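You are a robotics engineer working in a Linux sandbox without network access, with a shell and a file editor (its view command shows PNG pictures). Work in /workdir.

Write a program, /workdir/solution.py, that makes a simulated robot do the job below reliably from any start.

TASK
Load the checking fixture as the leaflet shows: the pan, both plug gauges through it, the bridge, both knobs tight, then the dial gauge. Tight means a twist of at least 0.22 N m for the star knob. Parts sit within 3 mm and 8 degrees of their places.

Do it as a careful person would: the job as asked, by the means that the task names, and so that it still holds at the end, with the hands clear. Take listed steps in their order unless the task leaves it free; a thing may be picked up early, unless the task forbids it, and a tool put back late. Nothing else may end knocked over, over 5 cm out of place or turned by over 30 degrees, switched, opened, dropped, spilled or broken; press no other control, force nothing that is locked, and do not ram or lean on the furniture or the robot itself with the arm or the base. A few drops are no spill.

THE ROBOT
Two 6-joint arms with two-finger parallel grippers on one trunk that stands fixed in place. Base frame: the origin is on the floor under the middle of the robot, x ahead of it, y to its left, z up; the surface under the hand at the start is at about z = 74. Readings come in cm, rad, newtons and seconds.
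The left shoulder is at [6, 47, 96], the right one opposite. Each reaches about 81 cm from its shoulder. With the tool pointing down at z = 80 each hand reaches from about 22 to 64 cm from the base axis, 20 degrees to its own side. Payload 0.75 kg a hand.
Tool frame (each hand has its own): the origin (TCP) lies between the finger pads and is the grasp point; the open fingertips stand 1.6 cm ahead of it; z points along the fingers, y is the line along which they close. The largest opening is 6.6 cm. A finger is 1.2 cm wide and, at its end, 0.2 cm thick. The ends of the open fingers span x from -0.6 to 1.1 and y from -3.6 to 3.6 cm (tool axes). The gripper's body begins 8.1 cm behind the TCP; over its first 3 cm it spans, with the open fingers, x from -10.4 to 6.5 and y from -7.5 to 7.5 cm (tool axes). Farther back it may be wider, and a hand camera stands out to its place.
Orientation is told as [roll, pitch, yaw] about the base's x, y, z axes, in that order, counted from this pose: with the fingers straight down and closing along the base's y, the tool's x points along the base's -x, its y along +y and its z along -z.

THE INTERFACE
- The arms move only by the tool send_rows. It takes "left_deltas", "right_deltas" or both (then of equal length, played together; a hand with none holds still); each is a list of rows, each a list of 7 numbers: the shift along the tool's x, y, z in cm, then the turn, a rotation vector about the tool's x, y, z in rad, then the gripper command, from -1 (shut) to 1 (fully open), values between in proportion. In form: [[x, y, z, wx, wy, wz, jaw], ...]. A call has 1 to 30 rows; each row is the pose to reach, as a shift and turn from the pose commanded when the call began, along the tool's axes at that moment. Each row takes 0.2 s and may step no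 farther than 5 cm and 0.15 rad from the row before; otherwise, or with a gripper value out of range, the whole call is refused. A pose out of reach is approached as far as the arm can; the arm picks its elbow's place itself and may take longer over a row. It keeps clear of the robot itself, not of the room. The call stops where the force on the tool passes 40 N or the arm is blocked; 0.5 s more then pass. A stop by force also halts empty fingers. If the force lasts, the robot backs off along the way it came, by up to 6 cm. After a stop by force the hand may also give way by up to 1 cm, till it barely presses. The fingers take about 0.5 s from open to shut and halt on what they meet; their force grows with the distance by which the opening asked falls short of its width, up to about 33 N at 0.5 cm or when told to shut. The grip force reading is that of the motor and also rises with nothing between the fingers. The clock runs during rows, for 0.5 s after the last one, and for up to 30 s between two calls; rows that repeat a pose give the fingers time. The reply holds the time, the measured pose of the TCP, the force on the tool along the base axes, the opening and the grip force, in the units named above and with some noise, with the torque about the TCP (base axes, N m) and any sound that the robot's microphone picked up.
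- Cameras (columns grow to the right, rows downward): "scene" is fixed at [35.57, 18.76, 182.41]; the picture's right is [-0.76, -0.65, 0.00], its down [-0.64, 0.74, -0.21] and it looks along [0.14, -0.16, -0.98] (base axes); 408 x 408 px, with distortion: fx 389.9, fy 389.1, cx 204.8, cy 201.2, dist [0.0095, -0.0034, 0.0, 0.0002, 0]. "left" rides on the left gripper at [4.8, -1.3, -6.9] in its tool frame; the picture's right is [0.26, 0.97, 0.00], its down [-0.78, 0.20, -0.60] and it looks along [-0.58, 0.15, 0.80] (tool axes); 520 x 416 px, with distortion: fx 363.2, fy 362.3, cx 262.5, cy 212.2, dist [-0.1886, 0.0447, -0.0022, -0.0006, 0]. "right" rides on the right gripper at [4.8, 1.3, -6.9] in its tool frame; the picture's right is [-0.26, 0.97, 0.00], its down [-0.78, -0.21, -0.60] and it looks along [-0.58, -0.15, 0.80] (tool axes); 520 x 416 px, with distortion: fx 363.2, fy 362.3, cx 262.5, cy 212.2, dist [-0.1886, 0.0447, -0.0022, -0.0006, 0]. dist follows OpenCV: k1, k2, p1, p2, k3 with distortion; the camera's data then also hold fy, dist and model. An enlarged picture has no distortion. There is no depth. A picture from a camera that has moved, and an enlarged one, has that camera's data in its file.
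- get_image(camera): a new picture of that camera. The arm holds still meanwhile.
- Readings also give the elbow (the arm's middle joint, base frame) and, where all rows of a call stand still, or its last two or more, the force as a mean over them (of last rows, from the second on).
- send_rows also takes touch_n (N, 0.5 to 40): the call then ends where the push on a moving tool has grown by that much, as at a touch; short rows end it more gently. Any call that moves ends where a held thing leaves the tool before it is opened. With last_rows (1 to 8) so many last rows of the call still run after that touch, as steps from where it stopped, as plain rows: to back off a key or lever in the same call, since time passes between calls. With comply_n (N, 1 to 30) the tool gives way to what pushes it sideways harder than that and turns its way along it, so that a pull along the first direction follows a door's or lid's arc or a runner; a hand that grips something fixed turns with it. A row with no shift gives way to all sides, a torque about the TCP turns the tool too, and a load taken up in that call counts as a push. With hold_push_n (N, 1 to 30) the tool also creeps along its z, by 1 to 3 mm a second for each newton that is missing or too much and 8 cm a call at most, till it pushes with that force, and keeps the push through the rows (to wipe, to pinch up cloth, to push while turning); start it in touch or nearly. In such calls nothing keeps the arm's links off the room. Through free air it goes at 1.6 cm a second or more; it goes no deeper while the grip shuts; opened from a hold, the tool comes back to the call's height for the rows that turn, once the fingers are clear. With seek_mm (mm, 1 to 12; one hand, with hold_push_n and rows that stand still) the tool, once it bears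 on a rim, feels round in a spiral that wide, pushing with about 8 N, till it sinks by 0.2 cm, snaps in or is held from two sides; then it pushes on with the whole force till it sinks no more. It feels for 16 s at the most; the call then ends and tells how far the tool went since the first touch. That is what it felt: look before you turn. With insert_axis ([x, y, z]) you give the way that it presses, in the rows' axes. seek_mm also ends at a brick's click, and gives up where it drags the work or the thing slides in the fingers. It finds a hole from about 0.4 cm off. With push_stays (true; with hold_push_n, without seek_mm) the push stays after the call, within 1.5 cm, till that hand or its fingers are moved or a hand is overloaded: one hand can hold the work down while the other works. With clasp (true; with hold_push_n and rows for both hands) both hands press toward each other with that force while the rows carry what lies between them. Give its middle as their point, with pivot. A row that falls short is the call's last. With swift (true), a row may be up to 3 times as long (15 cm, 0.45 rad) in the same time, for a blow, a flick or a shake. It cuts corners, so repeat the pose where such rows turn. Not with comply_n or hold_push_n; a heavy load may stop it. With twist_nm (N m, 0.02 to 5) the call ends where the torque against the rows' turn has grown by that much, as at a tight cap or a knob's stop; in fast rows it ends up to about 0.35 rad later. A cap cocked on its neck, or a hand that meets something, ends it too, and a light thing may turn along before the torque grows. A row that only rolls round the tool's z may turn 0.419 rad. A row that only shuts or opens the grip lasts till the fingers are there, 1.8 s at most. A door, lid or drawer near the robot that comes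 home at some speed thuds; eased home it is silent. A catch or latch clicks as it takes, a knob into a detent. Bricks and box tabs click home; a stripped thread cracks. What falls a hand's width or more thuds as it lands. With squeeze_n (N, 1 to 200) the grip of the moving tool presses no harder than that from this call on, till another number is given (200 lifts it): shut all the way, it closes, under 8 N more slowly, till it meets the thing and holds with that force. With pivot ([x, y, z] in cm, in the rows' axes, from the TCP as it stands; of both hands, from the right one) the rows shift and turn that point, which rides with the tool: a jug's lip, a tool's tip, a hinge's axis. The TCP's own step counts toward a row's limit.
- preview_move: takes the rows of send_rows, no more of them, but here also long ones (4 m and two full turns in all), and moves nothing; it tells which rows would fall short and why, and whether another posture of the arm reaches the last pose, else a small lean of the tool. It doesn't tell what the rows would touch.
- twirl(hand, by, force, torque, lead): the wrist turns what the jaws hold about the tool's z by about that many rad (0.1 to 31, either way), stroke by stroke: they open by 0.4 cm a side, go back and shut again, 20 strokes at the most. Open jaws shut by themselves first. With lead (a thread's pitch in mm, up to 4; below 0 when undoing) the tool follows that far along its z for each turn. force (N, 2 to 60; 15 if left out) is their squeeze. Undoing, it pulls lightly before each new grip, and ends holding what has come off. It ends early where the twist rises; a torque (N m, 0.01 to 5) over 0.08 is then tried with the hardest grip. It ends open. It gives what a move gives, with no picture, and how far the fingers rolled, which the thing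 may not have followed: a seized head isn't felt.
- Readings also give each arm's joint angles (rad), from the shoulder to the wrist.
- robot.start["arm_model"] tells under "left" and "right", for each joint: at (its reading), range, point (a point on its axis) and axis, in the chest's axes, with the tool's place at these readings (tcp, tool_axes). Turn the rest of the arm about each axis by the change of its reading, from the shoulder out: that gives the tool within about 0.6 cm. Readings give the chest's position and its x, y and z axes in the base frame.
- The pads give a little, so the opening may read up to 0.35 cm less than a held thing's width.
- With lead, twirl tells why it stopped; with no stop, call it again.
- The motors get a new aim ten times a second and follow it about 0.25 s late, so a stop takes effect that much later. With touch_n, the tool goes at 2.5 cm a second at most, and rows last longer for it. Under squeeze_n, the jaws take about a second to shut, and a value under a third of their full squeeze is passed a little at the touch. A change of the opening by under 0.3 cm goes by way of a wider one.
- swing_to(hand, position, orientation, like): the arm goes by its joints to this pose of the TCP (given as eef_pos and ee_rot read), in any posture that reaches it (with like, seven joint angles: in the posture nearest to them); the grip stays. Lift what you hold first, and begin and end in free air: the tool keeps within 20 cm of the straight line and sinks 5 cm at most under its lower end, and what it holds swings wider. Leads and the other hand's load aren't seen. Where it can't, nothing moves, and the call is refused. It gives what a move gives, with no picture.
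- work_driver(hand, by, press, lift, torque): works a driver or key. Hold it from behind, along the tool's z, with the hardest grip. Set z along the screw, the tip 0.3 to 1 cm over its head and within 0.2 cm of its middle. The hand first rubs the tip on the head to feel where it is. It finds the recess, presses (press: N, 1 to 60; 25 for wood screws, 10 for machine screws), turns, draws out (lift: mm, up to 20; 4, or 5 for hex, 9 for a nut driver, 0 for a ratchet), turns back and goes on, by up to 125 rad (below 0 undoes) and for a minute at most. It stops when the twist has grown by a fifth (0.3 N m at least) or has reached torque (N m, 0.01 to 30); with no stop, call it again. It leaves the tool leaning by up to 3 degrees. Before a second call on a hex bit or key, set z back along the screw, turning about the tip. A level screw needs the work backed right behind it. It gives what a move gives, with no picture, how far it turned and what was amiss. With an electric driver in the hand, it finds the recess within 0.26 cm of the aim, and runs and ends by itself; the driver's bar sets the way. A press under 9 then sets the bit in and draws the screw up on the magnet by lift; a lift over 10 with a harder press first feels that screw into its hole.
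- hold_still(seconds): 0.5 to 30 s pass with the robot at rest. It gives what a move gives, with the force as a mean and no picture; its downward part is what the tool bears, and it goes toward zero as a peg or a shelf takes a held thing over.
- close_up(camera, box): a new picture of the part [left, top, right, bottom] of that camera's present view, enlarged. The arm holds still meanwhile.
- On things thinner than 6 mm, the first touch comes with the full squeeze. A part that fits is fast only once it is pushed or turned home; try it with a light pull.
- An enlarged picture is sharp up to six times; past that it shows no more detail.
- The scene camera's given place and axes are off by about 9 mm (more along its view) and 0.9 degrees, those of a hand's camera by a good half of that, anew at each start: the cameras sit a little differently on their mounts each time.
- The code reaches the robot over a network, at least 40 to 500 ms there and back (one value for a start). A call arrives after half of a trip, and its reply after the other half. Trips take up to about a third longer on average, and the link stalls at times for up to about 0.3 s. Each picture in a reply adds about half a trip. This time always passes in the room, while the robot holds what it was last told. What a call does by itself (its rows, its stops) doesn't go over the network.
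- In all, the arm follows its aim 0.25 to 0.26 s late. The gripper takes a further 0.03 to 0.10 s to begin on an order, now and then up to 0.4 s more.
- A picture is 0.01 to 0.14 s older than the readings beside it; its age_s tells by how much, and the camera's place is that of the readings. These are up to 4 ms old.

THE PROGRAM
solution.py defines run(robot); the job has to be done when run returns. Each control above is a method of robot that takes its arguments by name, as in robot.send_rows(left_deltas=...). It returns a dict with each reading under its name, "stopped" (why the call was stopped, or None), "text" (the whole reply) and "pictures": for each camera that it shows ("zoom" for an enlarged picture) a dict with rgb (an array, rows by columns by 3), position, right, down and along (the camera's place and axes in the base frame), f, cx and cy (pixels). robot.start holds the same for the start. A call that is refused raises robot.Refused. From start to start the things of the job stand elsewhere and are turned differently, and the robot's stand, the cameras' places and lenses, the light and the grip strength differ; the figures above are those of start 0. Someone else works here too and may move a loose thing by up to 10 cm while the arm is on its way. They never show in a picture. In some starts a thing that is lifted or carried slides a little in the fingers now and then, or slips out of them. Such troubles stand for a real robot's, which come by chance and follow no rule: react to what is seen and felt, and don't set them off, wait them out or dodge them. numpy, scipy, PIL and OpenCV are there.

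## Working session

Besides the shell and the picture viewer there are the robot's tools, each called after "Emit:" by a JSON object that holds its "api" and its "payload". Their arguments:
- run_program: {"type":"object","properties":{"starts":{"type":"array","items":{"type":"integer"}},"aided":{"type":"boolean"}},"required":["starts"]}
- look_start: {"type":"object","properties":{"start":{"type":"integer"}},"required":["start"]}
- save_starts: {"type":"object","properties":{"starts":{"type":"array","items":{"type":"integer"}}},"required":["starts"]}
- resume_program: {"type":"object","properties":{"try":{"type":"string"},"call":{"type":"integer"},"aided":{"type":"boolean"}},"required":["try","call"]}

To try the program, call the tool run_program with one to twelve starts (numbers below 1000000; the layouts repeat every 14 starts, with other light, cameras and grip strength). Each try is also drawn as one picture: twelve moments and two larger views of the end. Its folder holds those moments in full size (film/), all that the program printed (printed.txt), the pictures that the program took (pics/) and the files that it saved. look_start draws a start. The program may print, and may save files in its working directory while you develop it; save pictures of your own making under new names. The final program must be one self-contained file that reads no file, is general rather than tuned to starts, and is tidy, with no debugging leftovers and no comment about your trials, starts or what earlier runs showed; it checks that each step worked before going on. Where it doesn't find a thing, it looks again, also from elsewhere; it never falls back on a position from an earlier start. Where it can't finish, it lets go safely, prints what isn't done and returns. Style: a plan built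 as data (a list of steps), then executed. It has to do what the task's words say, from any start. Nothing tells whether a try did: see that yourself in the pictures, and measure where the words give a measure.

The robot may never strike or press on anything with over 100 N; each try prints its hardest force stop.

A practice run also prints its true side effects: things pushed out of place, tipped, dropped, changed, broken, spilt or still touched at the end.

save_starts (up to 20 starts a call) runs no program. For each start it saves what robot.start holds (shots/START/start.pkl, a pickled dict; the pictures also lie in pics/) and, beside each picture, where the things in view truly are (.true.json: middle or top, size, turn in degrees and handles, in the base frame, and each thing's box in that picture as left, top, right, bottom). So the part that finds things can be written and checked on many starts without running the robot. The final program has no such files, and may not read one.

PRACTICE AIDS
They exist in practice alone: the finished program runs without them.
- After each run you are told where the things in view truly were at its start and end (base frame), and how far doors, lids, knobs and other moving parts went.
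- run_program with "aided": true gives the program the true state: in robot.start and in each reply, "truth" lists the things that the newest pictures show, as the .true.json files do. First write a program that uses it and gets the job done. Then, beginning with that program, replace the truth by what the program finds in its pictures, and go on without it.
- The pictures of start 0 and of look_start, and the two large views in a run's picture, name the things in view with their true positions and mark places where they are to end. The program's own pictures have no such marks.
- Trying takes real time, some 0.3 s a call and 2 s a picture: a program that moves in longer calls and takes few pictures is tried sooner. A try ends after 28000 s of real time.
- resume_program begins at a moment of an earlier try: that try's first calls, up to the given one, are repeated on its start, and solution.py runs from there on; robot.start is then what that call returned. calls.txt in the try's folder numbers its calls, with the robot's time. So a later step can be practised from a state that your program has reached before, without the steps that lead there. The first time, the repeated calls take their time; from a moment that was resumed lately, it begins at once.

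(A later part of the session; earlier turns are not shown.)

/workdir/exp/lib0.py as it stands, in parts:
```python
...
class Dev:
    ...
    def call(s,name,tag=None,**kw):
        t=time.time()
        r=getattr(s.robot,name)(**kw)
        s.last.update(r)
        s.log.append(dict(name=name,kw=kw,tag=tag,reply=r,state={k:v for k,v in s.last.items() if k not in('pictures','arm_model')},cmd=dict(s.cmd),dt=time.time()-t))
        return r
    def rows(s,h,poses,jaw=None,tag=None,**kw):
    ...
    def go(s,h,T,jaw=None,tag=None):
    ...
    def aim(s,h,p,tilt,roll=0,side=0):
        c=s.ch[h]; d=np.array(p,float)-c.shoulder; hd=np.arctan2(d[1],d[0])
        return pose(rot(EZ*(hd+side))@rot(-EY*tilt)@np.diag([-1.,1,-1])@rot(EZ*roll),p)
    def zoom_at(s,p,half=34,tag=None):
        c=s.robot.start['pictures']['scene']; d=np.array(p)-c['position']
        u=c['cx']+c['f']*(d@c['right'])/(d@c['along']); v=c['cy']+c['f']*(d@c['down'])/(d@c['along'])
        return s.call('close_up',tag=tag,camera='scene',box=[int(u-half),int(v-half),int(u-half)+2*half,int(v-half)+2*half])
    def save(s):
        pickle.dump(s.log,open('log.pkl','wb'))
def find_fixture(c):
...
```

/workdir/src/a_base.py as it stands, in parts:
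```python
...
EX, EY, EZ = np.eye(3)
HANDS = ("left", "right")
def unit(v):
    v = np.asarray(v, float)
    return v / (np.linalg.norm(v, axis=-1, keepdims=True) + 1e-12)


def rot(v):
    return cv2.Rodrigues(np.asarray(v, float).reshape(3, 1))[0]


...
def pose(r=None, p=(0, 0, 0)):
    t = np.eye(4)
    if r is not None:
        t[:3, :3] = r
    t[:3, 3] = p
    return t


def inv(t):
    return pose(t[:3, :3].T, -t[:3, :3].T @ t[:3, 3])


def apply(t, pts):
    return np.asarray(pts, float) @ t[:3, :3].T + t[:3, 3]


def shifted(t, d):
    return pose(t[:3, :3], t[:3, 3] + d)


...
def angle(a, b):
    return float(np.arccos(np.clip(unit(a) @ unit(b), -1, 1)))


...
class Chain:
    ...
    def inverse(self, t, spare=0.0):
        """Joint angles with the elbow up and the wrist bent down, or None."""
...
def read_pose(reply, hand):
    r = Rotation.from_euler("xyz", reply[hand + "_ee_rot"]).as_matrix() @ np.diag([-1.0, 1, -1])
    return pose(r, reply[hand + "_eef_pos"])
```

View /workdir/dev/t.png

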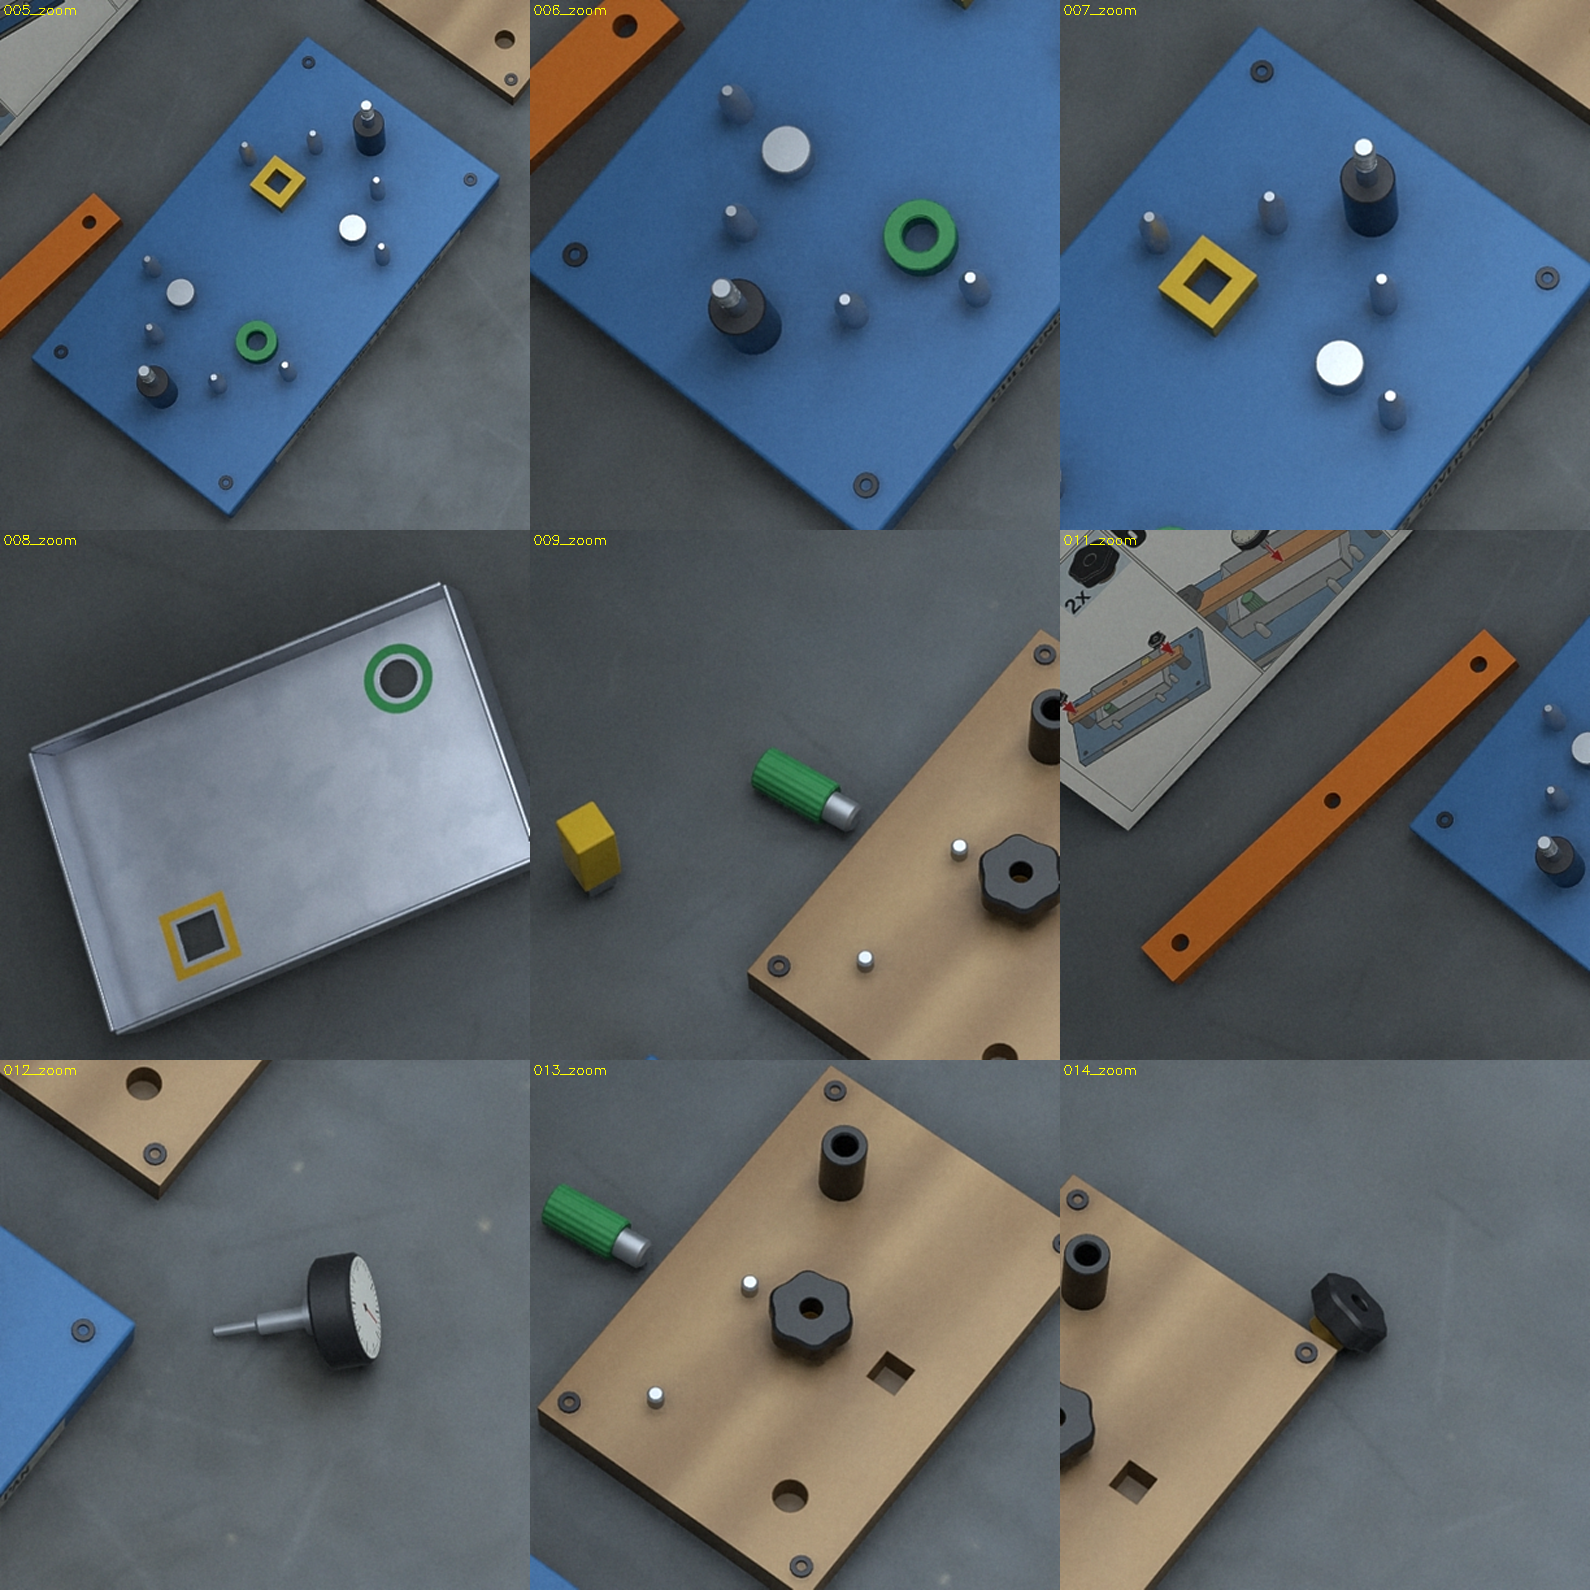

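View /workdir/dev/t2.png

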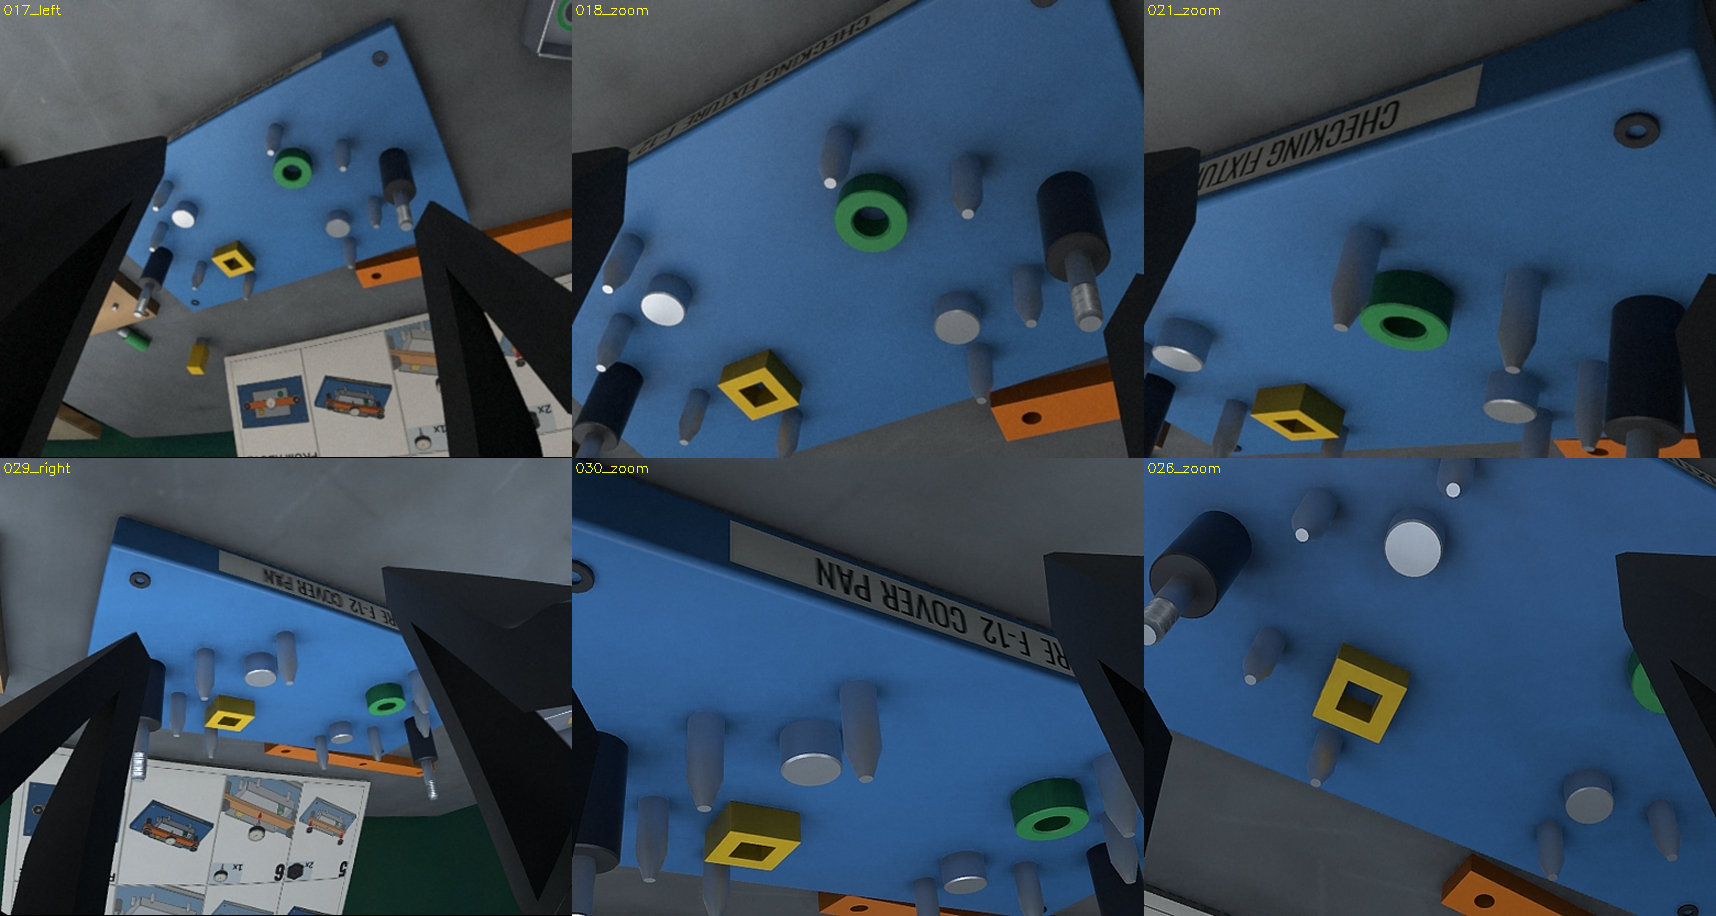

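```bash
cd /workdir && python3 - <<'E'
import pickle
L=pickle.load(open('runs/004_start5/log.pkl','rb'))
print([(l['name'][:5],round(l['dt'],1),l['state']['time_s']) for l in L[1:]])
print(L[1]['reply']['text'], L[1]['reply'].keys())
E
sed -i 's|box=\[int(u-half),int(v-half),int(u-half)+2\*half,int(v-half)+2\*half\])|box=[int(np.clip(u-half,0,408-2*half))+k*2*half if j==0 else int(np.clip(v-half,0,408-2*half))+k*2*half for k in(0,1) for j in (0,1)])|' exp/lib0.py
cat >> exp/lib0.py <<'E'
def cam_pose(p): 
    u,_,vt=np.linalg.svd(np.column_stack([p['right'],p['down'],p['along']])); return pose(u@vt,p['position'])
E
cat > exp/e2.py <<'E'

def run(robot):
    D=Dev(robot); rng=np.random.default_rng(1)
    try:
        X={h:inv(read_pose(robot.start,h))@cam_pose(robot.start['pictures'][h]) for h in HANDS}
        D.go('left',D.aim('left',[35,60,100],0)); D.go('right',D.aim('right',[35,-62,100],0))
        r=D.call('get_image',camera='scene'); truth=r['truth']
        (fx,fy),sz,a=find_fixture(r['pictures']['scene']); F=np.array([fx,fy,76.])
        D.zoom_at([fx,fy,76],60,tag='fix')
        for dx,dy in((0,8),(0,-8)): D.zoom_at([fx+dx,fy+dy,76],tag='fix')
        for th in truth:
            D.zoom_at(th['centre'],34 if th['name'][0]!='c' else 50,tag=th['name'])
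        for h in HANDS:
            c=D.ch[h]; n=0
            while n<22:
                p=[rng.uniform(28,56),fy-c.sign*rng.uniform(-3,34),rng.uniform(88,102)]
                T=D.aim(h,p,0,0); T[:3,:3]=rot([*rng.normal(0,.45,2),0])@T[:3,:3]@rot(EZ*rng.uniform(-2.9,2.9))
                q=c.inverse(T,1.0)
                if q is None or (q<c.low+.1).any() or (q>c.high-.1).any() or q[4]<.3 or abs(q[3])>1.5 or T[2,2]>-.45: continue
                v=apply(inv(T@X[h]),F)
                if angle(v,[0,-.15,1])>.17 or not 16<v[2]<38: continue
                if abs(q[5])<1.2 and rng.random()<.7: continue
                n+=1
                D.go(h,T); D.call('close_up',camera=h,box=[40,0,480,352],tag='kin')
            D.go(h,D.aim(h,[38,35*-c.sign,96],0))
            for th in truth:
                P=np.array(th['centre'])
                if (P[1]>0)!=(h=='left') or (P[0]>63 and abs(P[1]-fy)<24): continue
                big=th['name'][0]=='c'
                for tilt,side in((0.0,0.),(0.6,0.5),(0.6,-0.5)):
                    T=D.aim(h,P,tilt,0,side); C=T@X[h]
                    T=shifted(T,P-apply(C,unit([0,-.2,1])*(24 if big else 18)))
                    if T[2,3]<83: T[2,3]=83
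                    if c.inverse(T,1) is None: continue
                    D.go(h,shifted(T,[0,0,3])); D.go(h,T)
                    v=apply(inv(T@X[h]),P); u,w=262+363*v[0]/v[2],212+363*v[1]/v[2]
                    hw,hh=(260,208) if big else (110,88)
                    u=np.clip(u,hw,520-hw); w=np.clip(w,hh,416-hh)
                    D.call('close_up',camera=h,box=[int(u-hw),int(w-hh),int(u+hw),int(w+hh)],tag=th['name'])
                    D.go(h,shifted(T,[0,0,3]))
            D.go(h,D.aim(h,[35,55*-c.sign,92],0))
            for j in (1,0.3,-0.4,-1):
                D.rows(h,[D.cmd[h]]*3,jaw=j); D.call('close_up',camera=h,box=[0,0,520,416],tag='fingers')
            D.go(h,D.aim(h,[35,60*-c.sign,100],0),jaw=1)
    finally: D.save()
E
cat src/a_base.py exp/lib0.py exp/e2.py > solution.py
```

```text
[('send_', 4.9, 5.2), ('send_', 2.2, 8.0), ('get_i', 1.0, 8.0), ('close', 0.8, 8.0), ('close', 0.7, 8.0), ('close', 0.6, 8.0), ('close', 0.6, 8.0), ('close', 0.5, 8.0), ('close', 0.8, 8.0), ('close', 0.7, 8.0), ('close', 0.7, 8.0), ('close', 0.7, 8.0), ('close', 0.6, 8.0), ('send_', 4.4, 14.6), ('get_i', 1.5, 14.6), ('close', 0.8, 14.6), ('send_', 1.5, 16.3), ('get_i', 1.2, 16.3), ('close', 1.2, 16.3), ('send_', 3.3, 21.6), ('send_', 4.4, 26.2), ('get_i', 1.1, 26.2), ('close', 0.8, 26.2), ('send_', 1.4, 28.3), ('get_i', 1.4, 28.3), ('close', 0.8, 28.3), ('send_', 2.8, 32.6)]
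time_s: 5.2
left_eef_pos: [35.21, 59.96, 99.88]
left_ee_rot: [-0.009, 0.03, 0.421]
left_wrist_force: [8.2, 2.4, 2.2]
left_wrist_torque: [-0.13, 0.18, 0.04]
left_gripper_width: 6.61
left_grip_force: 0.1
left_joint angles: [-0.424, -0.087, 0.0, 1.88, 0.009, 1.381, -0.007]
left_elbow: [9.0, 48.4, 126.4]
right_eef_pos: [43.88, -33.58, 105.1]
right_ee_rot: [0.0, 0.011, 0.002]
right_wrist_force: [0.4, -0.6, -0.2]
right_wrist_torque: [0.02, 0.03, 0.01]
right_gripper_width: 6.61
right_grip_force: 0.1
right_joint angles: [0.339, 0.15, 0.0, 1.41, 0.005, 1.592, 0.337]
right_elbow: [15.8, -43.61, 124.81]
left joints allow a turn about the tool's z of: [2.967, -2.967]
chest position: [0.01, -0.0, 96.0]
chest axes: [[1.0, 0.0, 0.0], [0.0, 1.0, 0.0], [0.0, 0.0, 1.0]] dict_keys(['stopped', 'text', 'time_s', 'left_eef_pos', 'left_ee_rot', 'left_wrist_force', 'left_wrist_torque', 'left_gripper_width', 'left_grip_force', 'left_joint angles', 'left_elbow', 'right_eef_pos', 'right_ee_rot', 'right_wrist_force', 'right_wrist_torque', 'right_gripper_width', 'right_grip_force', 'right_joint angles', 'right_elbow', "left joints allow a turn about the tool's z of", 'chest position', 'chest axes', 'truth', 'pictures'])
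```

Emit:
{"api": "run_program", "payload": {"starts": [5,9,12,1], "aided": true}}

```text
start 5: the program ran to its end; ended at 309 s after 190 calls; force stops 0; side effects: none; picture: runs/005_start5/film.png
truly, at the start (base frame, cm): cover pan middle [47.9, 23.6, 75.4], turned 60.0 degrees; round plug gauge middle [62.6, -32.8, 74.9], turned 95.0 degrees; square plug gauge middle [67.2, -25.0, 76.2], turned -20.0 degrees; clamp bridge middle [64.6, 9.3, 74.6], turned 84.0 degrees; dial gauge middle [39.5, -23.7, 75.3], turned 134.0 degrees; star knob middle [53.1, -34.0, 76.6], turned 133.0 degrees; star knob middle [47.2, -45.4, 75.2], turned -7.0 degrees
truly, at the end (base frame, cm): cover pan middle [47.9, 23.6, 75.4], turned 60.0 degrees; round plug gauge middle [62.6, -32.8, 74.9], turned 95.0 degrees; square plug gauge middle [67.2, -25.0, 76.2], turned -20.0 degrees; clamp bridge middle [64.6, 9.3, 74.6], turned 84.0 degrees; dial gauge middle [39.5, -23.7, 75.3], turned 134.0 degrees; star knob middle [53.1, -34.0, 76.6], turned 133.0 degrees; star knob middle [47.2, -45.4, 75.2], turned -7.0 degrees

start 9: the program ran to its end; ended at 300 s after 197 calls; force stops 0; side effects: none; picture: runs/005_start9/film.png
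truly, at the start (base frame, cm): cover pan middle [42.8, 24.4, 75.4], turned 73.0 degrees; round plug gauge middle [35.7, 2.1, 76.2], turned -125.0 degrees; square plug gauge middle [65.8, -29.8, 76.2], turned 75.0 degrees; clamp bridge middle [61.9, 36.3, 74.6], turned -86.0 degrees; dial gauge middle [38.2, -6.9, 77.0], turned -109.0 degrees; star knob middle [64.5, 9.9, 75.0], turned -102.0 degrees; star knob middle [46.9, -40.4, 75.2], turned -73.0 degrees
truly, at the end (base frame, cm): cover pan middle [42.8, 24.4, 75.4], turned 73.0 degrees; round plug gauge middle [35.7, 2.1, 76.2], turned -125.0 degrees; square plug gauge middle [65.8, -29.8, 76.2], turned 75.0 degrees; clamp bridge middle [61.9, 36.3, 74.6], turned -86.0 degrees; dial gauge middle [38.2, -6.9, 77.0], turned -109.0 degrees; star knob middle [64.5, 9.9, 75.0], turned -102.0 degrees; star knob middle [46.9, -40.4, 75.2], turned -73.0 degrees

start 12: the program ran to its end; ended at 351 s after 209 calls; force stops 3, the hardest at 48 N; side effects: none; picture: runs/005_start12/film.png
truly, at the start (base frame, cm): cover pan middle [40.8, 25.6, 75.4], turned -45.0 degrees; round plug gauge middle [38.9, -0.7, 76.2], turned 74.0 degrees; square plug gauge middle [41.8, -31.8, 76.2], turned -96.0 degrees; clamp bridge middle [55.6, 32.7, 74.6], turned -101.0 degrees; dial gauge middle [61.2, -9.7, 76.3], turned -92.0 degrees; star knob middle [58.7, -44.5, 75.0], turned -127.0 degrees; star knob middle [41.6, -13.0, 75.0], turned 124.0 degrees
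truly, at the end (base frame, cm): cover pan middle [40.8, 25.6, 75.4], turned -45.0 degrees; round plug gauge middle [38.9, -0.7, 76.2], turned 74.0 degrees; square plug gauge middle [41.8, -31.8, 76.2], turned -96.0 degrees; clamp bridge middle [55.6, 32.7, 74.6], turned -101.0 degrees; dial gauge middle [61.2, -9.7, 76.3], turned -92.0 degrees; star knob middle [58.7, -44.5, 75.0], turned -127.0 degrees; star knob middle [41.6, -13.0, 75.0], turned 124.0 degrees

start 1: the program ran to its end; ended at 343 s after 216 calls; force stops 0; side effects: none; picture: runs/005_start1/film.png
truly, at the start (base frame, cm): cover pan middle [45.4, 20.8, 75.4], turned -18.0 degrees; round plug gauge middle [40.7, 4.5, 76.2], turned -67.0 degrees; square plug gauge middle [55.7, -16.0, 76.2], turned 92.0 degrees; clamp bridge middle [55.2, 34.4, 74.6], turned -162.0 degrees; dial gauge middle [43.9, -18.1, 75.3], turned -105.0 degrees; star knob middle [43.1, -29.1, 75.0], turned 146.0 degrees; star knob middle [52.5, -27.4, 76.6], turned -158.0 degrees
truly, at the end (base frame, cm): cover pan middle [45.4, 20.8, 75.4], turned -18.0 degrees; round plug gauge middle [40.7, 4.5, 76.2], turned -67.0 degrees; square plug gauge middle [55.7, -16.0, 76.2], turned 92.0 degrees; clamp bridge middle [55.2, 34.4, 74.6], turned -162.0 degrees; dial gauge middle [43.9, -18.1, 75.3], turned -105.0 degrees; star knob middle [43.1, -29.1, 75.0], turned 146.0 degrees; star knob middle [52.5, -27.4, 76.6], turned -158.0 degrees
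```

```bash
cd /workdir; du -sh runs/005*; df -h . | tail -1
```

```text
82M	runs/005_start1
76M	runs/005_start12
74M	runs/005_start5
74M	runs/005_start9
/dev/vda        252G  1.8G   80G   3% /
```

```bash
cd /workdir && cat > dev/util.py <<'E'
import pickle, numpy as np, cv2, glob, sys
np.set_printoptions(precision=3,suppress=True,linewidth=170)
def load(run): return pickle.load(open(f'/workdir/runs/{run}/log.pkl','rb'))
def tile(ims,cols,sc=1.0,out='/workdir/dev/t.png',labels=None):
    h=max(i.shape[0] for i in ims); w=max(i.shape[1] for i in ims)
    rows=(len(ims)+cols-1)//cols; H,W=int(h*sc),int(w*sc)
    M=np.zeros((rows*H,cols*W,3),np.uint8)
    for k,i in enumerate(ims):
        if i.ndim==2: i=np.dstack([i]*3)
        i=cv2.resize(np.ascontiguousarray(i).astype(np.uint8),(int(i.shape[1]*sc),int(i.shape[0]*sc)),interpolation=cv2.INTER_CUBIC if sc>1 else cv2.INTER_AREA)
        cv2.putText(i,str(labels[k] if labels else k),(3,14),0,0.45,(255,255,0),1)
        M[(k//cols)*H:(k//cols)*H+i.shape[0],(k%cols)*W:(k%cols)*W+i.shape[1]]=i
    cv2.imwrite(out,M[:,:,::-1])
def bright(i,g=0.6): return (255*(i/255.)**g).astype(np.uint8)
E
python3 - <<'E'
import sys; sys.path.insert(0,'dev')
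from util import *
L=load('005_start12')
for i,l in enumerate(L[1:]):
    if l['reply']['stopped']: print(i,l['reply']['stopped'],l['state']['left_eef_pos'],l['state']['left_ee_rot'],l['state']['right_eef_pos'],l['state']['right_ee_rot'],l['cmd']['left'][:3,3],l['cmd']['right'][:3,3])
ims=[];lab=[]
for s in (5,9,1):
    L=load(f'005_start{s}')
    for i,l in enumerate(L[1:],1):
        if l['tag'] and l['tag'][0] in 'rsd' and l['kw']['camera']!='scene': ims.append(bright(l['reply']['pictures']['zoom']['rgb'][::-1,::-1],.75)); lab.append(f'{s}:{i}')
print(len(ims)); tile(ims,7,0.47,labels=lab)
E
```

```text
171 stopped in row 10 (right hand): the force on the tool passed its limit at 40 N (the readings are from after the stop); the commanded pose is now the measured one [35.06, 60.1, 100.04] [-0.01, 0.012, 0.419] [54.64, -15.47, 83.68] [-0.107, -0.391, 0.44] [ 35.  60. 100.] [53.659 -9.692 86.   ]
195 stopped in row 10 (right hand): the force on the tool passed its limit at 41 N (the readings are from after the stop); the commanded pose is now the measured one [35.06, 60.09, 100.04] [-0.01, 0.012, 0.419] [38.19, -21.5, 76.63] [-0.27, -0.145, 0.993] [ 35.  60. 100.] [ 34.164 -14.255  86.   ]
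196 stopped in row 1 (right hand): the force on the tool passed its limit at 48 N (the readings are from after the stop); the commanded pose is now the measured one [35.07, 60.09, 100.04] [-0.01, 0.012, 0.419] [38.2, -21.4, 76.64] [-0.285, -0.162, 1.024] [ 35.  60. 100.] [ 34.164 -14.255  83.   ]
38
```

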